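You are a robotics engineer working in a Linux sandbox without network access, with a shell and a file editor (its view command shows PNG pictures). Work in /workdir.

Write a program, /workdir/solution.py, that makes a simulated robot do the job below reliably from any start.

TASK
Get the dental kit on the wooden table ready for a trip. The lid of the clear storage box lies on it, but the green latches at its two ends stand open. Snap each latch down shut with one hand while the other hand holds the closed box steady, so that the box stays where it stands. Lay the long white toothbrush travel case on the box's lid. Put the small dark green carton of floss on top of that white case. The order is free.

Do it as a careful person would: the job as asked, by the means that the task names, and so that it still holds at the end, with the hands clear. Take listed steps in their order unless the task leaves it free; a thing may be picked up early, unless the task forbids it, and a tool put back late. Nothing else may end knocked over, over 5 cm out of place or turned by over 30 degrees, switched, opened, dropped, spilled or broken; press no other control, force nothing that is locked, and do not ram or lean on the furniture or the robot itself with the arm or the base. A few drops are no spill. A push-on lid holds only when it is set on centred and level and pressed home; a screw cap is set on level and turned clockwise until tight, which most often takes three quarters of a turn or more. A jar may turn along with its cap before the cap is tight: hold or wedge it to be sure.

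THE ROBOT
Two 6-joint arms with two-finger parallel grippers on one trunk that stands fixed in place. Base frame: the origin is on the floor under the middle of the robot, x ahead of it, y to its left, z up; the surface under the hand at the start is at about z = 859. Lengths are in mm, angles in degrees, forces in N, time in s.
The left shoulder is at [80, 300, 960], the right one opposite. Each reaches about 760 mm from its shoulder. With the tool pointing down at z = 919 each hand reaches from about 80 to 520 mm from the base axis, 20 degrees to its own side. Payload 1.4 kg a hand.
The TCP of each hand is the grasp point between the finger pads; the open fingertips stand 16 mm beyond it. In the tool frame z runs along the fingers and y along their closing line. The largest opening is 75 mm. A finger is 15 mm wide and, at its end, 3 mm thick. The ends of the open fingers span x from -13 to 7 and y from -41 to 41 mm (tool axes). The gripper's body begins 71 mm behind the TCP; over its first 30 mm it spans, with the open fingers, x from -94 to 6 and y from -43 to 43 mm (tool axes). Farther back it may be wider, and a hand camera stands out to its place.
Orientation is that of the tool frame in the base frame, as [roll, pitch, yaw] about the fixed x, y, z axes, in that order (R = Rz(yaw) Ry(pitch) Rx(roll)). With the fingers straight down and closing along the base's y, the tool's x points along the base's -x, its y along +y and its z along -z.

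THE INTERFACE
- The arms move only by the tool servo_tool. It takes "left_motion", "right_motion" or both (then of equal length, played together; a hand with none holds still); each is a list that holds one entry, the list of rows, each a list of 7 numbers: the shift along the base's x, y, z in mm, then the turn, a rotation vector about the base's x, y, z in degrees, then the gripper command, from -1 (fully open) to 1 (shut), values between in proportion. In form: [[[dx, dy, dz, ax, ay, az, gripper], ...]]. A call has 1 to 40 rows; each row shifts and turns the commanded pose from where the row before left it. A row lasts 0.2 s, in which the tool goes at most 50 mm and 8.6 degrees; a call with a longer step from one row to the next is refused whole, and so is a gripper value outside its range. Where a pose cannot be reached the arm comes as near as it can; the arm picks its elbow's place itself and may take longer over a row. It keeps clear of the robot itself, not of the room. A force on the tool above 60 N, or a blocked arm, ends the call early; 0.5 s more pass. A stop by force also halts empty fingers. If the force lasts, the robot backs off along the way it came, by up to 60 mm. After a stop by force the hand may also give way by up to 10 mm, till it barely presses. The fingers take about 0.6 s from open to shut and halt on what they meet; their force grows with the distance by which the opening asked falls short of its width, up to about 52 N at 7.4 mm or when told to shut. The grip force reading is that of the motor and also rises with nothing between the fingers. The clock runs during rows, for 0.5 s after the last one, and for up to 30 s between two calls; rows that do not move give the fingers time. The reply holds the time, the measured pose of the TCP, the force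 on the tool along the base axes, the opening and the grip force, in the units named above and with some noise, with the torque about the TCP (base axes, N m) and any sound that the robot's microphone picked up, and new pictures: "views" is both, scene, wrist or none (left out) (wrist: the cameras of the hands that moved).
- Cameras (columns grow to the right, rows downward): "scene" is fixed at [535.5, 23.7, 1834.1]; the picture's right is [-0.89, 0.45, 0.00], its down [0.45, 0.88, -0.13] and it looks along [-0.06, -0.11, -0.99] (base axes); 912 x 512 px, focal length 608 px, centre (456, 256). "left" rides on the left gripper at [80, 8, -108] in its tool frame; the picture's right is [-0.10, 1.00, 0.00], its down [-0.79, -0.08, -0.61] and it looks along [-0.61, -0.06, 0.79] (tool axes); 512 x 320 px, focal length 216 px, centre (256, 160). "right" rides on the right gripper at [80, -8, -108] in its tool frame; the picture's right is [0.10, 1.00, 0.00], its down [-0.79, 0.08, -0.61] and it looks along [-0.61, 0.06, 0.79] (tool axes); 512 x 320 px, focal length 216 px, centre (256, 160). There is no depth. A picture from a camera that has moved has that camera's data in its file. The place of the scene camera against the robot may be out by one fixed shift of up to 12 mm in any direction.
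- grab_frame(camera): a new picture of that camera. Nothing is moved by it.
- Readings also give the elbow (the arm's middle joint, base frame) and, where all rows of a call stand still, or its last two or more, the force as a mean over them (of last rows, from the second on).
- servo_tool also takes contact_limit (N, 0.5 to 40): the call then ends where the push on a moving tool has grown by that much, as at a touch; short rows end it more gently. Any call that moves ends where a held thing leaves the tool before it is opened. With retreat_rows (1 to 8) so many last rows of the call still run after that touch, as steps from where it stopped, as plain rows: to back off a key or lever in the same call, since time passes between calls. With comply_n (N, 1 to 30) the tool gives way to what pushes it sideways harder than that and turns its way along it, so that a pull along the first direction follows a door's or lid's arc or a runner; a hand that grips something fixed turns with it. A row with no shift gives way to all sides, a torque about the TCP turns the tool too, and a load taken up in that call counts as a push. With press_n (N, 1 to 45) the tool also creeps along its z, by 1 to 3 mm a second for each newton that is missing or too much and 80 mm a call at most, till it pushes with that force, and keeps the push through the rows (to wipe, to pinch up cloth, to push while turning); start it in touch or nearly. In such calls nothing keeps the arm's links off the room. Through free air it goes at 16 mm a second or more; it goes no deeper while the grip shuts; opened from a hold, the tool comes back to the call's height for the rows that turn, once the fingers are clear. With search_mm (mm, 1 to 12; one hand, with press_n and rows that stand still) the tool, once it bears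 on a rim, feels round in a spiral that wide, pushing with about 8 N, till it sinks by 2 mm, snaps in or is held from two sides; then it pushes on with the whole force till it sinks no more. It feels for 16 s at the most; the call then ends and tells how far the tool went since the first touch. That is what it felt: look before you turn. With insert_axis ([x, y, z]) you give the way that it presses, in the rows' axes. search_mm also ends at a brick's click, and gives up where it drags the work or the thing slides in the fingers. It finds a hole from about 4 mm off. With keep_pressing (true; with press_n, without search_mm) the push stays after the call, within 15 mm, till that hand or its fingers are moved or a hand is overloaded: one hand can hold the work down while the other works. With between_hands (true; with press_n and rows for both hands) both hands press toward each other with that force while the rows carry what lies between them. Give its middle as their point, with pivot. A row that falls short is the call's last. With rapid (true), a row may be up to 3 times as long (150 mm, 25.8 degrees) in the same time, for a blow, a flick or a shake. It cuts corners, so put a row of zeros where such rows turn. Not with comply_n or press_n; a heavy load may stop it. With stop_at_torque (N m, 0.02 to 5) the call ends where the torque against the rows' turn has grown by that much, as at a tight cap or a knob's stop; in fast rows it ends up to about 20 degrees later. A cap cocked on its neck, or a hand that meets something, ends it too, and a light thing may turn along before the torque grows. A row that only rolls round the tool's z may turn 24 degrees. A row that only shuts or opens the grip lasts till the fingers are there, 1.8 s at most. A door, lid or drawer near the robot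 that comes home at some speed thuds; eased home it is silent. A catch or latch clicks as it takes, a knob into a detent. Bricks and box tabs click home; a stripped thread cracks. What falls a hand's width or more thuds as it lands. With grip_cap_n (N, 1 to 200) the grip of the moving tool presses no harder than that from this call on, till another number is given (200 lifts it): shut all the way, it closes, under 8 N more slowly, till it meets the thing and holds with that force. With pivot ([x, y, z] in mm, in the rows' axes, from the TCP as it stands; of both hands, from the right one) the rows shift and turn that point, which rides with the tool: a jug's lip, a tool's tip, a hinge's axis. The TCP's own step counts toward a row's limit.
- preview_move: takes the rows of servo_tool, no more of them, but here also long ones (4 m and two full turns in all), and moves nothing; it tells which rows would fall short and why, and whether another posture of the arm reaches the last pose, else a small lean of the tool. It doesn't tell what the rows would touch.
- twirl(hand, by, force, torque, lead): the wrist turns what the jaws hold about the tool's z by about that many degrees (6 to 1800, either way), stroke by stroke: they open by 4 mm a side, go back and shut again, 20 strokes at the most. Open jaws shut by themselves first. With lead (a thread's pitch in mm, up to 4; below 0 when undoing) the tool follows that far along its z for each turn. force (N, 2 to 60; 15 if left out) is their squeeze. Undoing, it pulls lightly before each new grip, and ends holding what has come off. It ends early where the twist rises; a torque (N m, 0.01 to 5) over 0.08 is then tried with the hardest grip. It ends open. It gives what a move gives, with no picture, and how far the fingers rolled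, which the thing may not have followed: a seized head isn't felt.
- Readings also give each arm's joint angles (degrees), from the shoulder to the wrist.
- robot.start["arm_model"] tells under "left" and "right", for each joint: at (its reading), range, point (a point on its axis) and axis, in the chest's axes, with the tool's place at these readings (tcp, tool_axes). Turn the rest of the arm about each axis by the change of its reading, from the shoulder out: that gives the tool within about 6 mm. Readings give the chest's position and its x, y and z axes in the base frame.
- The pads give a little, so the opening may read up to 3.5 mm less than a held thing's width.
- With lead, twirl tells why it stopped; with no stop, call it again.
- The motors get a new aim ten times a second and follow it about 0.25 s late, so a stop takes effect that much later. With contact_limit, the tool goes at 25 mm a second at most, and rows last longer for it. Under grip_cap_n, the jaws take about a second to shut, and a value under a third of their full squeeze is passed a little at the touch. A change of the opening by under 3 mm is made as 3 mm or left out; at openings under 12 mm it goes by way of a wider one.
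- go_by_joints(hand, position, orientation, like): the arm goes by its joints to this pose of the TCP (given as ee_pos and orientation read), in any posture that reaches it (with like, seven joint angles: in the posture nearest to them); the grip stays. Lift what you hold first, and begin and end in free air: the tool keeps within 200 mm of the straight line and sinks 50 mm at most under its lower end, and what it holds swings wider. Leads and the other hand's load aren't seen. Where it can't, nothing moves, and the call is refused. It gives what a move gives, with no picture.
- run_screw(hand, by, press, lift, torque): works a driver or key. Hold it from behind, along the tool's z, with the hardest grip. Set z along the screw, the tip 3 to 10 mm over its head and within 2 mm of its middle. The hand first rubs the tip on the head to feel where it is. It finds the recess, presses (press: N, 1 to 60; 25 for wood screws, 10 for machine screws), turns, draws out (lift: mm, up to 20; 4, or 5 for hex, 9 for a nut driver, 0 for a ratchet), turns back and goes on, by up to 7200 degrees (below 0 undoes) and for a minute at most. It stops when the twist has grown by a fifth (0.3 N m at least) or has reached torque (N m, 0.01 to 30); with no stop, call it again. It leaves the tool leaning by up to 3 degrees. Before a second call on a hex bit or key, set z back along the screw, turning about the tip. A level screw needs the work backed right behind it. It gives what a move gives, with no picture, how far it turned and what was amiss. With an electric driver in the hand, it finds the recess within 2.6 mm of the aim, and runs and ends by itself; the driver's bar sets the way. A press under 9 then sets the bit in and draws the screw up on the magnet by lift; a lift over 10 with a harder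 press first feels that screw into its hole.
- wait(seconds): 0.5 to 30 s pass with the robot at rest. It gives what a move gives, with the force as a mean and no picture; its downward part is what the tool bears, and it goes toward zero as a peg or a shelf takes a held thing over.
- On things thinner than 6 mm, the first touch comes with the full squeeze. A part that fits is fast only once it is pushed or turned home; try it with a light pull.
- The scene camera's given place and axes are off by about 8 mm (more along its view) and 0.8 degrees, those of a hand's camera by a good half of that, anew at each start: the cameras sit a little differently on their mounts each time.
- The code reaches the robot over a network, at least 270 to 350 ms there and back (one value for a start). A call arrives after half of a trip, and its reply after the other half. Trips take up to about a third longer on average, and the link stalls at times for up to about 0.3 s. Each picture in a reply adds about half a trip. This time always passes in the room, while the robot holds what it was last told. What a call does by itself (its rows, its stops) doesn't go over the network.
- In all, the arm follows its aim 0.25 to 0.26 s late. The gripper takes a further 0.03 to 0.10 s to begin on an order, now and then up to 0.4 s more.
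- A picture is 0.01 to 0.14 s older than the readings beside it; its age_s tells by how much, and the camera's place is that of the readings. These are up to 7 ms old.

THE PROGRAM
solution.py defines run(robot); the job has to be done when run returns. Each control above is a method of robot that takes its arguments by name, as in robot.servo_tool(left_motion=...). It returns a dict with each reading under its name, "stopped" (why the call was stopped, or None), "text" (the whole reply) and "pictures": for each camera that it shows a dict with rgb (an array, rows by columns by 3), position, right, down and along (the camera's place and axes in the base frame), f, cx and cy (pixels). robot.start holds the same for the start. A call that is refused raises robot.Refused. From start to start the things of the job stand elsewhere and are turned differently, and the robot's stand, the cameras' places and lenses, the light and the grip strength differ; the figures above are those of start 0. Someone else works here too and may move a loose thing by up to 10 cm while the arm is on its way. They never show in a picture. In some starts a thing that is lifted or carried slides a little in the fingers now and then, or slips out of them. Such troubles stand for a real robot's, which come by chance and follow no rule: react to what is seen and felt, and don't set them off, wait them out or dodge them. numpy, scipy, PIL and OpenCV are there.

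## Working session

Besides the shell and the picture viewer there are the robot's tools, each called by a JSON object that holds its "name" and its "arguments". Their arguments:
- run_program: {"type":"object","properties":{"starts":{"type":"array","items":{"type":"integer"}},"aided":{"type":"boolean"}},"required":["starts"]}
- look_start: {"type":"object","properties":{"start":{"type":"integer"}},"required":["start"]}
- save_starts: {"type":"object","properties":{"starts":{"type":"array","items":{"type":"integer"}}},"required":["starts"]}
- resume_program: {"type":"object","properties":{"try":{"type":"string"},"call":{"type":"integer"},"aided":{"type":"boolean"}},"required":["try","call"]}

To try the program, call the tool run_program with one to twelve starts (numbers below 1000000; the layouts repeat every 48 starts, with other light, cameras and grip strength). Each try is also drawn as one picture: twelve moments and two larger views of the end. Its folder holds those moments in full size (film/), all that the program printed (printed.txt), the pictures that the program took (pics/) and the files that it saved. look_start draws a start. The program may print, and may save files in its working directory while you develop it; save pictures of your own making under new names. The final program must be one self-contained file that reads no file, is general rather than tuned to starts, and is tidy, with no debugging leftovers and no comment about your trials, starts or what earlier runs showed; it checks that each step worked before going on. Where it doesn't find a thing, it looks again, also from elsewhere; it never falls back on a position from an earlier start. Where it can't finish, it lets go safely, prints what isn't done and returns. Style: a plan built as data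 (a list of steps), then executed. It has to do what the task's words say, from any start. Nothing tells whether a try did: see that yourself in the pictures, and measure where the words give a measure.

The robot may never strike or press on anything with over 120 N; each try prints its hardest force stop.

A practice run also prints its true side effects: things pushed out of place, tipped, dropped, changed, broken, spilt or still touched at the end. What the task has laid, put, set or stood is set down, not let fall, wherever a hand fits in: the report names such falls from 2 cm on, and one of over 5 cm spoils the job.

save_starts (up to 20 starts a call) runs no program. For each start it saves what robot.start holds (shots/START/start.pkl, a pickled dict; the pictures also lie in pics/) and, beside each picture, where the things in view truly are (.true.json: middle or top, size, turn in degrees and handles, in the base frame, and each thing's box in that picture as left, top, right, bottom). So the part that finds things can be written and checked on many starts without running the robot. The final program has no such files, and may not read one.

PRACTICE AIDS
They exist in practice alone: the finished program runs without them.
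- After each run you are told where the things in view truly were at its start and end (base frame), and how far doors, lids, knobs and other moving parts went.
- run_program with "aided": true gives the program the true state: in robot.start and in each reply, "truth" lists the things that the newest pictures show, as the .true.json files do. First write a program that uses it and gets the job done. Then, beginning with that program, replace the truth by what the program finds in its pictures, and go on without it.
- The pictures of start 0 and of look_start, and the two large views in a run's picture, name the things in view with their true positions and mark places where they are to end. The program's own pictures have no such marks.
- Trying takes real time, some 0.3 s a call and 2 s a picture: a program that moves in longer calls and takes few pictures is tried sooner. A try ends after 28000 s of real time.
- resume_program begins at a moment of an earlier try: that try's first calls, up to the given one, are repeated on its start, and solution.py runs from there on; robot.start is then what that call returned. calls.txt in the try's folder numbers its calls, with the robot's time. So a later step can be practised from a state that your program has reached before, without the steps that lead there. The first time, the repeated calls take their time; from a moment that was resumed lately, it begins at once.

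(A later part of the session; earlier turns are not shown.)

{"name": "run_program", "arguments": {"starts": [2076,2077,2078,2079,2080,2081,2082,2083,2084,2085,2086,2087]}}

```text
start 2076: the program ran to its end; ended at 279 s after 122 calls; force stops 0; side effects: none; picture: runs/100_start2076/film.png
truly, at the start (base frame, mm): clear storage box middle [424.0, 75.0, 902.0], turned 179.0 degrees; clear box front latch middle [430.0, 216.0, 949.0], turned to 90.0 degrees (shut 0.0, open 90.0); clear box back latch middle [427.0, -67.0, 949.0], turned to 90.0 degrees (shut 0.0, open 90.0); toothbrush travel case middle [426.0, -181.0, 884.0], turned -152.0 degrees; clear box lid middle [424.0, 75.0, 943.0], turned 179.0 degrees; mint floss pack middle [390.0, 266.0, 877.0], turned -85.0 degrees; whitening strips box middle [410.0, 145.0, 886.0], turned 179.0 degrees; throat lozenges pack middle [496.0, 284.0, 887.0], turned 179.0 degrees; toothbrush middle [454.0, 62.0, 910.0], turned 179.0 degrees; floss picks box middle [423.0, 35.0, 886.0], turned 179.0 degrees; guest towel middle [602.0, -456.0, 868.0], its own corners [[346.0, -297.0, 868.0], [338.0, -588.0, 870.0], [840.0, -607.0, 868.0], [848.0, -315.0, 869.0]], 100% lying open; cotton scarf middle [610.0, 593.0, 868.0], its own corners [[358.0, 850.0, 868.0], [361.0, 353.0, 869.0], [860.0, 342.0, 868.0], [858.0, 838.0, 868.0]], 100% lying open
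truly, at the end (base frame, mm): clear storage box middle [423.0, 74.0, 902.0], turned 179.0 degrees; clear box front latch middle [429.0, 207.0, 930.0], turned to -0.0 degrees (shut 0.0, open 90.0); clear box back latch middle [427.0, -59.0, 930.0], turned to -0.0 degrees (shut 0.0, open 90.0); toothbrush travel case middle [427.0, 65.0, 965.0], turned 172.0 degrees; clear box lid middle [423.0, 74.0, 943.0], turned 179.0 degrees; mint floss pack middle [427.0, 64.0, 991.0], turned -93.0 degrees; throat lozenges pack middle [496.0, 284.0, 887.0], turned 179.0 degrees; whitening strips box middle [409.0, 145.0, 886.0], turned 179.0 degrees; guest towel middle [602.0, -456.0, 868.0], its own corners [[346.0, -297.0, 868.0], [338.0, -588.0, 870.0], [840.0, -607.0, 868.0], [848.0, -315.0, 869.0]], 100% lying open; toothbrush middle [453.0, 62.0, 910.0], turned 179.0 degrees; floss picks box middle [423.0, 34.0, 886.0], turned 179.0 degrees; cotton scarf middle [610.0, 593.0, 868.0], its own corners [[358.0, 850.0, 868.0], [361.0, 353.0, 869.0], [860.0, 342.0, 868.0], [858.0, 838.0, 868.0]], 100% lying open
truly, parts that move: clear box front latch turns from 0 (shut) to 90 (open) degrees: 90 at the start, -0 to 90 on the way, -0 at the end; clear box back latch turns from 0 (shut) to 90 (open) degrees: 90 at the start, -0 to 90 on the way, -0 at the end; battery tester button slides from 0 (shut) to 2 (open) mm: -0 at the start, -0 to -0 on the way, -0 at the end

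start 2077: the program ran to its end; ended at 336 s after 131 calls; force stops 0; side effects: none; picture: runs/100_start2077/film.png
truly, at the start (base frame, mm): clear storage box middle [501.0, -56.0, 902.0], turned 100.0 degrees; clear box front latch middle [642.0, -37.0, 949.0], turned to 90.0 degrees (shut 0.0, open 90.0); clear box back latch middle [362.0, -85.0, 949.0], turned to 90.0 degrees (shut 0.0, open 90.0); toothbrush travel case middle [535.0, -270.0, 883.0], turned -103.0 degrees; clear box lid middle [501.0, -56.0, 942.0], turned 100.0 degrees; mint floss pack middle [535.0, 159.0, 876.0], turned 104.0 degrees; throat lozenges pack middle [564.0, 209.0, 887.0], turned 174.0 degrees; toothbrush middle [494.0, -88.0, 909.0], turned 100.0 degrees; floss picks box middle [462.0, -63.0, 886.0], turned 100.0 degrees; guest towel middle [565.0, -534.0, 867.0], its own corners [[327.0, -350.0, 867.0], [289.0, -639.0, 870.0], [786.0, -708.0, 867.0], [825.0, -419.0, 868.0]], 100% lying open; cotton scarf middle [681.0, 509.0, 867.0], its own corners [[456.0, 789.0, 867.0], [408.0, 295.0, 869.0], [904.0, 233.0, 867.0], [952.0, 727.0, 868.0]], 100% lying open; whitening strips box middle [568.0, -30.0, 886.0], turned 100.0 degrees; battery tester button middle [729.0, -264.0, 887.0], slid to -0.0 (shut 0.0, open 2.0); rechargeable battery middle [756.0, 55.0, 877.0], turned -100.0 degrees; battery tester middle [747.0, -253.0, 878.0], turned -104.0 degrees
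truly, at the end (base frame, mm): clear storage box middle [505.0, -55.0, 902.0], turned 100.0 degrees; clear box front latch middle [637.0, -38.0, 930.0], turned to -0.0 degrees (shut 0.0, open 90.0); clear box back latch middle [375.0, -82.0, 930.0], turned to -0.0 degrees (shut 0.0, open 90.0); toothbrush travel case middle [498.0, -56.0, 965.0], turned -78.0 degrees; clear box lid middle [505.0, -55.0, 942.0], turned 100.0 degrees; mint floss pack middle [495.0, -58.0, 991.0], turned 29.0 degrees; guest towel middle [565.0, -534.0, 867.0], its own corners [[327.0, -350.0, 867.0], [289.0, -639.0, 870.0], [786.0, -708.0, 867.0], [825.0, -419.0, 868.0]], 100% lying open; throat lozenges pack middle [564.0, 209.0, 887.0], turned 174.0 degrees; toothbrush middle [499.0, -87.0, 909.0], turned 100.0 degrees; floss picks box middle [466.0, -62.0, 886.0], turned 100.0 degrees
truly, parts that move: clear box front latch turns from 0 (shut) to 90 (open) degrees: 90 at the start, -0 to 90 on the way, -0 at the end; clear box back latch turns from 0 (shut) to 90 (open) degrees: 90 at the start, -0 to 90 on the way, -0 at the end; battery tester button slides from 0 (shut) to 2 (open) mm: -0 at the start, -0 to -0 on the way, -0 at the end

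start 2078: the program ran to its end; ended at 297 s after 124 calls; force stops 0; side effects: none; picture: runs/100_start2078/film.png
truly, at the start (base frame, mm): clear storage box middle [572.0, 31.0, 903.0], turned 145.0 degrees; clear box front latch middle [657.0, 144.0, 950.0], turned to 90.0 degrees (shut 0.0, open 90.0); clear box back latch middle [495.0, -89.0, 950.0], turned to 90.0 degrees (shut 0.0, open 90.0); toothbrush travel case middle [477.0, -171.0, 885.0], turned -90.0 degrees; clear box lid middle [572.0, 31.0, 944.0], turned 145.0 degrees; mint floss pack middle [409.0, 204.0, 878.0], turned -178.0 degrees; throat lozenges pack middle [609.0, 276.0, 889.0], turned 174.0 degrees; guest towel middle [585.0, -421.0, 869.0], its own corners [[345.0, -239.0, 869.0], [310.0, -528.0, 871.0], [807.0, -593.0, 869.0], [843.0, -303.0, 870.0]], 100% lying open; whitening strips box middle [599.0, 97.0, 887.0], turned 145.0 degrees; floss picks box middle [549.0, -2.0, 887.0], turned 145.0 degrees; toothbrush middle [590.0, 4.0, 911.0], turned 145.0 degrees
truly, at the end (base frame, mm): clear storage box middle [569.0, 30.0, 903.0], turned 145.0 degrees; clear box front latch middle [649.0, 136.0, 931.0], turned to -0.0 degrees (shut 0.0, open 90.0); clear box back latch middle [497.0, -83.0, 931.0], turned to -0.0 degrees (shut 0.0, open 90.0); toothbrush travel case middle [565.0, 28.0, 966.0], turned -39.0 degrees; clear box lid middle [569.0, 30.0, 944.0], turned 145.0 degrees; mint floss pack middle [565.0, 29.0, 993.0], turned -173.0 degrees; guest towel middle [585.0, -421.0, 869.0], its own corners [[345.0, -239.0, 869.0], [310.0, -528.0, 871.0], [807.0, -593.0, 869.0], [843.0, -303.0, 870.0]], 100% lying open; throat lozenges pack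 middle [609.0, 276.0, 889.0], turned 174.0 degrees
truly, parts that move: clear box front latch turns from 0 (shut) to 90 (open) degrees: 90 at the start, -0 to 90 on the way, -0 at the end; clear box back latch turns from 0 (shut) to 90 (open) degrees: 90 at the start, -0 to 90 on the way, -0 at the end; battery tester button slides from 0 (shut) to 2 (open) mm: -0 at the start, -0 to -0 on the way, -0 at the end

start 2079: the program ran to its end; ended at 289 s after 118 calls; force stops 0; side effects: none; picture: runs/100_start2079/film.png
truly, at the start (base frame, mm): clear storage box middle [556.0, 134.0, 889.0], turned 117.0 degrees; clear box front latch middle [685.0, 194.0, 936.0], turned to 90.0 degrees (shut 0.0, open 90.0); clear box back latch middle [433.0, 65.0, 936.0], turned to 90.0 degrees (shut 0.0, open 90.0); toothbrush travel case middle [567.0, -122.0, 870.0], turned 105.0 degrees; clear box lid middle [556.0, 134.0, 930.0], turned 117.0 degrees; mint floss pack middle [459.0, 300.0, 863.0], turned 134.0 degrees; throat lozenges pack middle [521.0, 321.0, 873.0], turned -176.0 degrees; floss picks box middle [521.0, 116.0, 873.0], turned 117.0 degrees; whitening strips box middle [612.0, 180.0, 873.0], turned 117.0 degrees; toothbrush middle [559.0, 102.0, 897.0], turned 117.0 degrees; guest towel middle [675.0, -409.0, 855.0], its own corners [[408.0, -270.0, 855.0], [422.0, -561.0, 857.0], [924.0, -540.0, 855.0], [909.0, -249.0, 856.0]], 100% lying open; rechargeable battery middle [757.0, 205.0, 865.0], turned -90.0 degrees; rechargeable battery middle [759.0, 174.0, 865.0], turned -86.0 degrees; cotton scarf middle [601.0, 638.0, 854.0], its own corners [[330.0, 874.0, 855.0], [371.0, 379.0, 856.0], [870.0, 407.0, 855.0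], [829.0, 902.0, 855.0]], 100% lying open; rechargeable battery middle [761.0, 143.0, 865.0], turned -82.0 degrees; battery dish middle [762.0, 127.0, 863.0], turned -86.0 degrees
truly, at the end (base frame, mm): clear storage box middle [556.0, 134.0, 889.0], turned 117.0 degrees; clear box front latch middle [677.0, 190.0, 917.0], turned to -0.0 degrees (shut 0.0, open 90.0); clear box back latch middle [440.0, 69.0, 917.0], turned to -0.0 degrees (shut 0.0, open 90.0); toothbrush travel case middle [544.0, 119.0, 951.0], turned 127.0 degrees; clear box lid middle [556.0, 134.0, 930.0], turned 117.0 degrees; mint floss pack middle [541.0, 122.0, 977.0], turned -162.0 degrees; throat lozenges pack middle [521.0, 321.0, 873.0], turned -176.0 degrees; floss picks box middle [521.0, 116.0, 873.0], turned 117.0 degrees; toothbrush middle [559.0, 102.0, 897.0], turned 117.0 degrees; whitening strips box middle [612.0, 179.0, 873.0], turned 117.0 degrees; guest towel middle [675.0, -409.0, 855.0], its own corners [[408.0, -270.0, 855.0], [422.0, -561.0, 857.0], [924.0, -540.0, 855.0], [909.0, -249.0, 856.0]], 100% lying open
truly, parts that move: clear box front latch turns from 0 (shut) to 90 (open) degrees: 90 at the start, -0 to 90 on the way, -0 at the end; clear box back latch turns from 0 (shut) to 90 (open) degrees: 90 at the start, 0 to 90 on the way, -0 at the end; battery tester button slides from 0 (shut) to 2 (open) mm: -0 at the start, -0 to -0 on the way, -0 at the end

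start 2080: the program ran to its end; ended at 344 s after 142 calls; force stops 0; side effects: none; picture: runs/100_start2080/film.png
truly, at the start (base frame, mm): clear storage box middle [561.0, 7.0, 891.0], turned 156.0 degrees; clear box front latch middle [622.0, 135.0, 938.0], turned to 90.0 degrees (shut 0.0, open 90.0); clear box back latch middle [508.0, -124.0, 938.0], turned to 90.0 degrees (shut 0.0, open 90.0); toothbrush travel case middle [457.0, -206.0, 873.0], turned 98.0 degrees; clear box lid middle [561.0, 7.0, 932.0], turned 156.0 degrees; mint floss pack middle [571.0, 303.0, 866.0], turned -117.0 degrees; throat lozenges pack middle [598.0, 215.0, 878.0], turned 178.0 degrees; guest towel middle [623.0, -453.0, 857.0], its own corners [[371.0, -288.0, 857.0], [356.0, -579.0, 860.0], [857.0, -609.0, 857.0], [873.0, -317.0, 858.0]], 100% lying open; whitening strips box middle [575.0, 77.0, 875.0], turned 156.0 degrees; floss picks box middle [544.0, -29.0, 875.0], turned 156.0 degrees; toothbrush middle [583.0, -16.0, 899.0], turned 156.0 degrees; battery tester button middle [765.0, -170.0, 876.0], slid to -0.0 (shut 0.0, open 2.0); cotton scarf middle [655.0, 596.0, 857.0], its own corners [[409.0, 858.0, 857.0], [400.0, 361.0, 859.0], [899.0, 339.0, 857.0], [908.0, 835.0, 857.0]], 100% lying open; rechargeable battery middle [766.0, 150.0, 867.0], turned -96.0 degrees; battery tester middle [782.0, -158.0, 867.0], turned -100.0 degrees; rechargeable battery middle [765.0, 119.0, 867.0], turned -92.0 degrees
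truly, at the end (base frame, mm): clear storage box middle [560.0, 8.0, 891.0], turned 156.0 degrees; clear box front latch middle [618.0, 127.0, 920.0], turned to -0.0 degrees (shut 0.0, open 90.0); clear box back latch middle [511.0, -116.0, 920.0], turned to -0.0 degrees (shut 0.0, open 90.0); toothbrush travel case middle [557.0, 9.0, 954.0], turned 150.0 degrees; clear box lid middle [560.0, 8.0, 932.0], turned 156.0 degrees; mint floss pack middle [556.0, 11.0, 980.0], turned -119.0 degrees; guest towel middle [623.0, -453.0, 857.0], its own corners [[371.0, -288.0, 857.0], [356.0, -579.0, 860.0], [857.0, -609.0, 857.0], [873.0, -317.0, 858.0]], 100% lying open; throat lozenges pack middle [598.0, 215.0, 878.0], turned 178.0 degrees
truly, parts that move: clear box front latch turns from 0 (shut) to 90 (open) degrees: 90 at the start, -0 to 90 on the way, -0 at the end; clear box back latch turns from 0 (shut) to 90 (open) degrees: 90 at the start, -0 to 90 on the way, -0 at the end; battery tester button slides from 0 (shut) to 2 (open) mm: -0 at the start, -0 to -0 on the way, -0 at the end

start 2081: the program ran to its end; ended at 292 s after 124 calls; force stops 0; side effects: none; picture: runs/100_start2081/film.png
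truly, at the start (base frame, mm): clear storage box middle [477.0, 16.0, 897.0], turned 173.0 degrees; clear box front latch middle [498.0, 156.0, 944.0], turned to 90.0 degrees (shut 0.0, open 90.0); clear box back latch middle [465.0, -126.0, 944.0], turned to 90.0 degrees (shut 0.0, open 90.0); toothbrush travel case middle [393.0, -229.0, 878.0], turned -58.0 degrees; clear box lid middle [477.0, 16.0, 938.0], turned 173.0 degrees; mint floss pack middle [442.0, 282.0, 872.0], turned 2.0 degrees; throat lozenges pack middle [556.0, 237.0, 882.0], turned 174.0 degrees; guest towel middle [557.0, -505.0, 863.0], its own corners [[318.0, -323.0, 863.0], [282.0, -612.0, 866.0], [779.0, -678.0, 863.0], [815.0, -388.0, 864.0]], 100% lying open; whitening strips box middle [470.0, 87.0, 881.0], turned 173.0 degrees; battery tester button middle [719.0, -234.0, 882.0], slid to -0.0 (shut 0.0, open 2.0); battery tester middle [737.0, -223.0, 873.0], turned -104.0 degrees; floss picks box middle [472.0, -24.0, 881.0], turned 173.0 degrees; toothbrush middle [505.0, 0.0, 905.0], turned 173.0 degrees; rechargeable battery middle [727.0, -69.0, 873.0], turned -92.0 degrees; rechargeable battery middle [730.0, -38.0, 873.0], turned -96.0 degrees; cotton scarf middle [664.0, 538.0, 863.0], its own corners [[438.0, 817.0, 863.0], [393.0, 323.0, 865.0], [889.0, 264.0, 863.0], [934.0, 759.0, 863.0]], 100% lying open
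truly, at the end (base frame, mm): clear storage box middle [476.0, 15.0, 897.0], turned 173.0 degrees; clear box front latch middle [496.0, 147.0, 925.0], turned to -0.0 degrees (shut 0.0, open 90.0); clear box back latch middle [465.0, -117.0, 925.0], turned to -0.0 degrees (shut 0.0, open 90.0); toothbrush travel case middle [477.0, 8.0, 960.0], turned -14.0 degrees; clear box lid middle [476.0, 15.0, 938.0], turned 173.0 degrees; mint floss pack middle [477.0, 6.0, 986.0], turned -77.0 degrees; guest towel middle [557.0, -505.0, 863.0], its own corners [[318.0, -323.0, 863.0], [282.0, -612.0, 866.0], [779.0, -678.0, 863.0], [815.0, -388.0, 864.0]], 100% lying open; throat lozenges pack middle [556.0, 237.0, 882.0], turned 174.0 degrees; whitening strips box middle [469.0, 87.0, 881.0], turned 173.0 degrees; floss picks box middle [471.0, -24.0, 881.0], turned 173.0 degrees
truly, parts that move: clear box front latch turns from 0 (shut) to 90 (open) degrees: 90 at the start, -0 to 90 on the way, -0 at the end; clear box back latch turns from 0 (shut) to 90 (open) degrees: 90 at the start, -0 to 90 on the way, -0 at the end; battery tester button slides from 0 (shut) to 2 (open) mm: -0 at the start, -0 to -0 on the way, -0 at the end

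start 2082: the program ran to its end; ended at 328 s after 133 calls; force stops 0; side effects: none; picture: runs/100_start2082/film.png
truly, at the start (base frame, mm): clear storage box middle [475.0, -15.0, 888.0], turned -177.0 degrees; clear box front latch middle [473.0, 127.0, 935.0], turned to 90.0 degrees (shut 0.0, open 90.0); clear box back latch middle [488.0, -156.0, 935.0], turned to 90.0 degrees (shut 0.0, open 90.0); toothbrush travel case middle [551.0, -224.0, 870.0], turned 73.0 degrees; clear box lid middle [475.0, -15.0, 929.0], turned -177.0 degrees; mint floss pack middle [444.0, 225.0, 863.0], turned -57.0 degrees; throat lozenges pack middle [591.0, 174.0, 875.0], turned 175.0 degrees; whitening strips box middle [457.0, 55.0, 872.0], turned -177.0 degrees; floss picks box middle [477.0, -54.0, 872.0], turned -177.0 degrees; guest towel middle [579.0, -527.0, 854.0], its own corners [[336.0, -349.0, 854.0], [307.0, -639.0, 857.0], [805.0, -694.0, 854.0], [835.0, -404.0, 855.0]], 100% lying open; toothbrush middle [506.0, -25.0, 896.0], turned -177.0 degrees; cotton scarf middle [664.0, 519.0, 854.0], its own corners [[432.0, 793.0, 854.0], [398.0, 298.0, 856.0], [895.0, 250.0, 854.0], [929.0, 745.0, 854.0]], 100% lying open; battery tester middle [753.0, -241.0, 864.0], turned -103.0 degrees; rechargeable battery middle [740.0, -87.0, 864.0], turned -91.0 degrees; rechargeable battery middle [743.0, -56.0, 864.0], turned -95.0 degrees; rechargeable battery middle [753.0, 68.0, 864.0], turned -99.0 degrees
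truly, at the end (base frame, mm): clear storage box middle [475.0, -18.0, 888.0], turned -177.0 degrees; clear box front latch middle [473.0, 115.0, 917.0], turned to -0.0 degrees (shut 0.0, open 90.0); clear box back latch middle [486.0, -151.0, 917.0], turned to -0.0 degrees (shut 0.0, open 90.0); toothbrush travel case middle [470.0, -22.0, 951.0], turned 168.0 degrees; clear box lid middle [475.0, -18.0, 929.0], turned -177.0 degrees; mint floss pack middle [469.0, -22.0, 977.0], turned -77.0 degrees; guest towel middle [579.0, -527.0, 854.0], its own corners [[336.0, -349.0, 854.0], [307.0, -639.0, 857.0], [805.0, -694.0, 854.0], [835.0, -404.0, 855.0]], 100% lying open; floss picks box middle [477.0, -58.0, 872.0], turned -177.0 degrees; whitening strips box middle [456.0, 51.0, 872.0], turned -177.0 degrees; throat lozenges pack middle [591.0, 174.0, 875.0], turned 175.0 degrees
truly, parts that move: clear box front latch turns from 0 (shut) to 90 (open) degrees: 90 at the start, -0 to 90 on the way, -0 at the end; clear box back latch turns from 0 (shut) to 90 (open) degrees: 90 at the start, -0 to 90 on the way, -0 at the end; battery tester button slides from 0 (shut) to 2 (open) mm: -0 at the start, -0 to -0 on the way, -0 at the end

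start 2083: the program ran to its end; ended at 303 s after 122 calls; force stops 0; side effects: none; picture: runs/100_start2083/film.png
truly, at the start (base frame, mm): clear storage box middle [574.0, 49.0, 896.0], turned -174.0 degrees; clear box front latch middle [564.0, 190.0, 943.0], turned to 90.0 degrees (shut 0.0, open 90.0); clear box back latch middle [594.0, -92.0, 943.0], turned to 90.0 degrees (shut 0.0, open 90.0); toothbrush travel case middle [640.0, -201.0, 877.0], turned -78.0 degrees; clear box lid middle [574.0, 49.0, 937.0], turned -174.0 degrees; mint floss pack middle [486.0, 248.0, 871.0], turned 122.0 degrees; whitening strips box middle [552.0, 117.0, 880.0], turned -174.0 degrees; guest towel middle [649.0, -486.0, 861.0], its own corners [[396.0, -322.0, 862.0], [382.0, -613.0, 864.0], [884.0, -640.0, 862.0], [897.0, -349.0, 862.0]], 100% lying open; throat lozenges pack middle [704.0, 252.0, 883.0], turned 178.0 degrees; toothbrush middle [605.0, 40.0, 903.0], turned -174.0 degrees; floss picks box middle [578.0, 9.0, 880.0], turned -174.0 degrees; cotton scarf middle [676.0, 563.0, 861.0], its own corners [[428.0, 824.0, 862.0], [422.0, 327.0, 863.0], [921.0, 307.0, 862.0], [927.0, 804.0, 862.0]], 100% lying open; battery tester button middle [789.0, -202.0, 881.0], slid to -0.0 (shut 0.0, open 2.0); battery tester middle [806.0, -190.0, 872.0], turned -100.0 degrees; rechargeable battery middle [789.0, 118.0, 872.0], turned -96.0 degrees; rechargeable battery middle [788.0, 87.0, 872.0], turned -92.0 degrees
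truly, at the end (base frame, mm): clear storage box middle [573.0, 48.0, 896.0], turned -174.0 degrees; clear box front latch middle [564.0, 181.0, 924.0], turned to -0.0 degrees (shut 0.0, open 90.0); clear box back latch middle [592.0, -84.0, 924.0], turned to -0.0 degrees (shut 0.0, open 90.0); toothbrush travel case middle [564.0, 46.0, 958.0], turned -26.0 degrees; clear box lid middle [573.0, 48.0, 937.0], turned -174.0 degrees; mint floss pack middle [562.0, 44.0, 985.0], turned 114.0 degrees; guest towel middle [649.0, -486.0, 861.0], its own corners [[396.0, -322.0, 862.0], [382.0, -613.0, 864.0], [884.0, -640.0, 862.0], [897.0, -349.0, 862.0]], 100% lying open; whitening strips box middle [551.0, 116.0, 880.0], turned -174.0 degrees
truly, parts that move: clear box front latch turns from 0 (shut) to 90 (open) degrees: 90 at the start, -0 to 90 on the way, -0 at the end; clear box back latch turns from 0 (shut) to 90 (open) degrees: 90 at the start, -0 to 90 on the way, -0 at the end; battery tester button slides from 0 (shut) to 2 (open) mm: -0 at the start, -0 to -0 on the way, -0 at the end

start 2084: the program ran to its end; ended at 320 s after 125 calls; force stops 0; side effects: none; picture: runs/100_start2084/film.png
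truly, at the start (base frame, mm): clear storage box middle [529.0, 40.0, 892.0], turned 98.0 degrees; clear box front latch middle [670.0, 55.0, 939.0], turned to 90.0 degrees (shut 0.0, open 90.0); clear box back latch middle [390.0, 14.0, 939.0], turned to 90.0 degrees (shut 0.0, open 90.0); toothbrush travel case middle [457.0, -215.0, 873.0], turned 159.0 degrees; clear box lid middle [529.0, 40.0, 933.0], turned 98.0 degrees; mint floss pack middle [497.0, 174.0, 866.0], turned 29.0 degrees; throat lozenges pack middle [624.0, 243.0, 878.0], turned -180.0 degrees; floss picks box middle [490.0, 34.0, 876.0], turned 98.0 degrees; whitening strips box middle [596.0, 64.0, 876.0], turned 98.0 degrees; toothbrush middle [522.0, 8.0, 900.0], turned 98.0 degrees; cotton scarf middle [608.0, 553.0, 857.0], its own corners [[353.0, 807.0, 858.0], [361.0, 310.0, 859.0], [860.0, 304.0, 858.0], [853.0, 801.0, 858.0]], 100% lying open; guest towel middle [611.0, -496.0, 858.0], its own corners [[354.0, -340.0, 858.0], [348.0, -631.0, 860.0], [850.0, -644.0, 858.0], [856.0, -352.0, 859.0]], 100% lying open; rechargeable battery middle [734.0, 111.0, 868.0], turned -94.0 degrees; rechargeable battery middle [734.0, 80.0, 868.0], turned -90.0 degrees; rechargeable battery middle [734.0, 49.0, 868.0], turned -86.0 degrees; battery dish middle [734.0, 33.0, 866.0], turned -90.0 degrees
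truly, at the end (base frame, mm): clear storage box middle [528.0, 39.0, 892.0], turned 99.0 degrees; clear box front latch middle [660.0, 54.0, 920.0], turned to -0.0 degrees (shut 0.0, open 90.0); clear box back latch middle [397.0, 14.0, 920.0], turned to -0.0 degrees (shut 0.0, open 90.0); toothbrush travel case middle [526.0, 32.0, 954.0], turned 104.0 degrees; clear box lid middle [528.0, 39.0, 933.0], turned 99.0 degrees; mint floss pack middle [524.0, 34.0, 980.0], turned 32.0 degrees; guest towel middle [611.0, -496.0, 858.0], its own corners [[354.0, -340.0, 858.0], [348.0, -631.0, 860.0], [850.0, -644.0, 858.0], [856.0, -352.0, 859.0]], 100% lying open; cotton scarf middle [608.0, 553.0, 857.0], its own corners [[353.0, 807.0, 858.0], [361.0, 310.0, 859.0], [860.0, 304.0, 858.0], [853.0, 801.0, 858.0]], 100% lying open; throat lozenges pack middle [624.0, 243.0, 878.0], turned -180.0 degrees
truly, parts that move: clear box front latch turns from 0 (shut) to 90 (open) degrees: 90 at the start, -0 to 90 on the way, -0 at the end; clear box back latch turns from 0 (shut) to 90 (open) degrees: 90 at the start, -0 to 90 on the way, -0 at the end; battery tester button slides from 0 (shut) to 2 (open) mm: -0 at the start, -0 to -0 on the way, -0 at the end

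start 2085: the program ran to its end; ended at 347 s after 142 calls; force stops 0; side effects: none; picture: runs/100_start2085/film.png
truly, at the start (base frame, mm): clear storage box middle [526.0, 34.0, 903.0], turned -116.0 degrees; clear box front latch middle [401.0, 101.0, 950.0], turned to 90.0 degrees (shut 0.0, open 90.0); clear box back latch middle [656.0, -23.0, 950.0], turned to 90.0 degrees (shut 0.0, open 90.0); toothbrush travel case middle [591.0, -206.0, 885.0], turned -45.0 degrees; clear box lid middle [526.0, 34.0, 944.0], turned -116.0 degrees; mint floss pack middle [471.0, 235.0, 878.0], turned 176.0 degrees; whitening strips box middle [457.0, 52.0, 887.0], turned -116.0 degrees; toothbrush middle [550.0, 56.0, 911.0], turned -116.0 degrees; guest towel middle [628.0, -482.0, 869.0], its own corners [[373.0, -321.0, 869.0], [363.0, -613.0, 872.0], [865.0, -634.0, 869.0], [875.0, -342.0, 870.0]], 100% lying open; floss picks box middle [562.0, 17.0, 887.0], turned -116.0 degrees; throat lozenges pack middle [698.0, 256.0, 889.0], turned 179.0 degrees; cotton scarf middle [641.0, 567.0, 869.0], its own corners [[391.0, 825.0, 869.0], [391.0, 328.0, 871.0], [890.0, 315.0, 869.0], [890.0, 811.0, 869.0]], 100% lying open
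truly, at the end (base frame, mm): clear storage box middle [526.0, 32.0, 903.0], turned -116.0 degrees; clear box front latch middle [408.0, 95.0, 931.0], turned to -0.0 degrees (shut 0.0, open 90.0); clear box back latch middle [648.0, -21.0, 931.0], turned to -0.0 degrees (shut 0.0, open 90.0); toothbrush travel case middle [527.0, 36.0, 966.0], turned -100.0 degrees; clear box lid middle [526.0, 32.0, 944.0], turned -116.0 degrees; mint floss pack middle [524.0, 36.0, 993.0], turned 167.0 degrees; guest towel middle [628.0, -482.0, 869.0], its own corners [[373.0, -321.0, 869.0], [363.0, -613.0, 872.0], [865.0, -634.0, 869.0], [875.0, -342.0, 870.0]], 100% lying open; whitening strips box middle [456.0, 49.0, 887.0], turned -116.0 degrees; cotton scarf middle [641.0, 567.0, 869.0], its own corners [[391.0, 825.0, 869.0], [391.0, 328.0, 871.0], [890.0, 315.0, 869.0], [890.0, 811.0, 869.0]], 100% lying open
truly, parts that move: clear box front latch turns from 0 (shut) to 90 (open) degrees: 90 at the start, 0 to 90 on the way, -0 at the end; clear box back latch turns from 0 (shut) to 90 (open) degrees: 90 at the start, -0 to 90 on the way, -0 at the end; battery tester button slides from 0 (shut) to 2 (open) mm: -0 at the start, -0 to -0 on the way, -0 at the end

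start 2086: the program ran to its end; ended at 317 s after 131 calls; force stops 0; side effects: none; picture: runs/100_start2086/film.png
truly, at the start (base frame, mm): clear storage box middle [477.0, 28.0, 893.0], turned 138.0 degrees; clear box front latch middle [575.0, 131.0, 940.0], turned to 90.0 degrees (shut 0.0, open 90.0); clear box back latch middle [387.0, -81.0, 940.0], turned to 90.0 degrees (shut 0.0, open 90.0); toothbrush travel case middle [563.0, -169.0, 875.0], turned -78.0 degrees; clear box lid middle [477.0, 28.0, 934.0], turned 138.0 degrees; mint floss pack middle [437.0, 220.0, 868.0], turned 65.0 degrees; throat lozenges pack middle [617.0, 236.0, 878.0], turned -178.0 degrees; whitening strips box middle [513.0, 91.0, 877.0], turned 138.0 degrees; floss picks box middle [451.0, -2.0, 877.0], turned 138.0 degrees; toothbrush middle [492.0, -1.0, 901.0], turned 138.0 degrees; guest towel middle [642.0, -502.0, 859.0], its own corners [[379.0, -356.0, 859.0], [385.0, -647.0, 862.0], [887.0, -641.0, 859.0], [881.0, -350.0, 860.0]], 100% lying open; cotton scarf middle [599.0, 546.0, 859.0], its own corners [[335.0, 790.0, 859.0], [362.0, 294.0, 861.0], [861.0, 307.0, 859.0], [835.0, 803.0, 859.0]], 100% lying open; battery tester button middle [764.0, -210.0, 878.0], slid to -0.0 (shut 0.0, open 2.0); rechargeable battery middle [742.0, 109.0, 869.0], turned -92.0 degrees; battery tester middle [780.0, -197.0, 869.0], turned -96.0 degrees; rechargeable battery middle [744.0, 78.0, 869.0], turned -88.0 degrees
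truly, at the end (base frame, mm): clear storage box middle [476.0, 29.0, 893.0], turned 139.0 degrees; clear box front latch middle [568.0, 126.0, 921.0], turned to -0.0 degrees (shut 0.0, open 90.0); clear box back latch middle [392.0, -74.0, 921.0], turned to -0.0 degrees (shut 0.0, open 90.0); toothbrush travel case middle [473.0, 20.0, 956.0], turned -42.0 degrees; clear box lid middle [476.0, 29.0, 934.0], turned 139.0 degrees; mint floss pack middle [488.0, 27.0, 982.0], turned -154.0 degrees; cotton scarf middle [599.0, 546.0, 859.0], its own corners [[335.0, 790.0, 859.0], [362.0, 294.0, 861.0], [861.0, 307.0, 859.0], [835.0, 803.0, 859.0]], 100% lying open; throat lozenges pack middle [617.0, 236.0, 878.0], turned -178.0 degrees; whitening strips box middle [511.0, 92.0, 877.0], turned 139.0 degrees; guest towel middle [642.0, -502.0, 859.0], its own corners [[379.0, -356.0, 859.0], [385.0, -647.0, 862.0], [887.0, -641.0, 859.0], [881.0, -350.0, 860.0]], 100% lying open
truly, parts that move: clear box front latch turns from 0 (shut) to 90 (open) degrees: 90 at the start, -0 to 90 on the way, -0 at the end; clear box back latch turns from 0 (shut) to 90 (open) degrees: 90 at the start, -0 to 90 on the way, -0 at the end; battery tester button slides from 0 (shut) to 2 (open) mm: -0 at the start, -0 to -0 on the way, -0 at the end

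start 2087: the program ran to its end; ended at 321 s after 133 calls; force stops 0; side effects: none; picture: runs/100_start2087/film.png
truly, at the start (base frame, mm): clear storage box middle [510.0, 91.0, 900.0], turned 172.0 degrees; clear box front latch middle [534.0, 230.0, 947.0], turned to 90.0 degrees (shut 0.0, open 90.0); clear box back latch middle [495.0, -50.0, 947.0], turned to 90.0 degrees (shut 0.0, open 90.0); toothbrush travel case middle [512.0, -199.0, 881.0], turned 73.0 degrees; clear box lid middle [510.0, 91.0, 941.0], turned 172.0 degrees; mint floss pack middle [555.0, 319.0, 874.0], turned -39.0 degrees; whitening strips box middle [505.0, 162.0, 884.0], turned 172.0 degrees; throat lozenges pack middle [628.0, 310.0, 887.0], turned -180.0 degrees; guest towel middle [589.0, -429.0, 866.0], its own corners [[331.0, -274.0, 866.0], [327.0, -565.0, 868.0], [829.0, -576.0, 866.0], [833.0, -284.0, 867.0]], 100% lying open; toothbrush middle [538.0, 75.0, 908.0], turned 172.0 degrees; floss picks box middle [504.0, 51.0, 884.0], turned 172.0 degrees; rechargeable battery middle [709.0, 179.0, 876.0], turned -94.0 degrees; rechargeable battery middle [709.0, 148.0, 876.0], turned -90.0 degrees; battery tester button middle [720.0, -141.0, 885.0], slid to -0.0 (shut 0.0, open 2.0); rechargeable battery middle [710.0, 117.0, 876.0], turned -86.0 degrees; cotton scarf middle [581.0, 621.0, 865.0], its own corners [[325.0, 873.0, 866.0], [335.0, 376.0, 867.0], [834.0, 373.0, 866.0], [824.0, 869.0, 866.0]], 100% lying open
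truly, at the end (base frame, mm): clear storage box middle [511.0, 92.0, 900.0], turned 172.0 degrees; clear box front latch middle [534.0, 223.0, 928.0], turned to -0.0 degrees (shut 0.0, open 90.0); clear box back latch middle [498.0, -41.0, 928.0], turned to -0.0 degrees (shut 0.0, open 90.0); toothbrush travel case middle [510.0, 88.0, 963.0], turned 163.0 degrees; clear box lid middle [511.0, 92.0, 941.0], turned 172.0 degrees; mint floss pack middle [508.0, 84.0, 989.0], turned -85.0 degrees; guest towel middle [589.0, -429.0, 866.0], its own corners [[331.0, -274.0, 866.0], [327.0, -565.0, 868.0], [829.0, -576.0, 866.0], [833.0, -284.0, 867.0]], 100% lying open; whitening strips box middle [505.0, 163.0, 884.0], turned 172.0 degrees; throat lozenges pack middle [628.0, 310.0, 887.0], turned -180.0 degrees; cotton scarf middle [581.0, 621.0, 865.0], its own corners [[325.0, 873.0, 866.0], [335.0, 376.0, 867.0], [834.0, 373.0, 866.0], [824.0, 869.0, 866.0]], 100% lying open
truly, parts that move: clear box front latch turns from 0 (shut) to 90 (open) degrees: 90 at the start, -0 to 90 on the way, -0 at the end; clear box back latch turns from 0 (shut) to 90 (open) degrees: 90 at the start, -0 to 90 on the way, -0 at the end; battery tester button slides from 0 (shut) to 2 (open) mm: -0 at the start, -0 to -0 on the way, -0 at the end
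```

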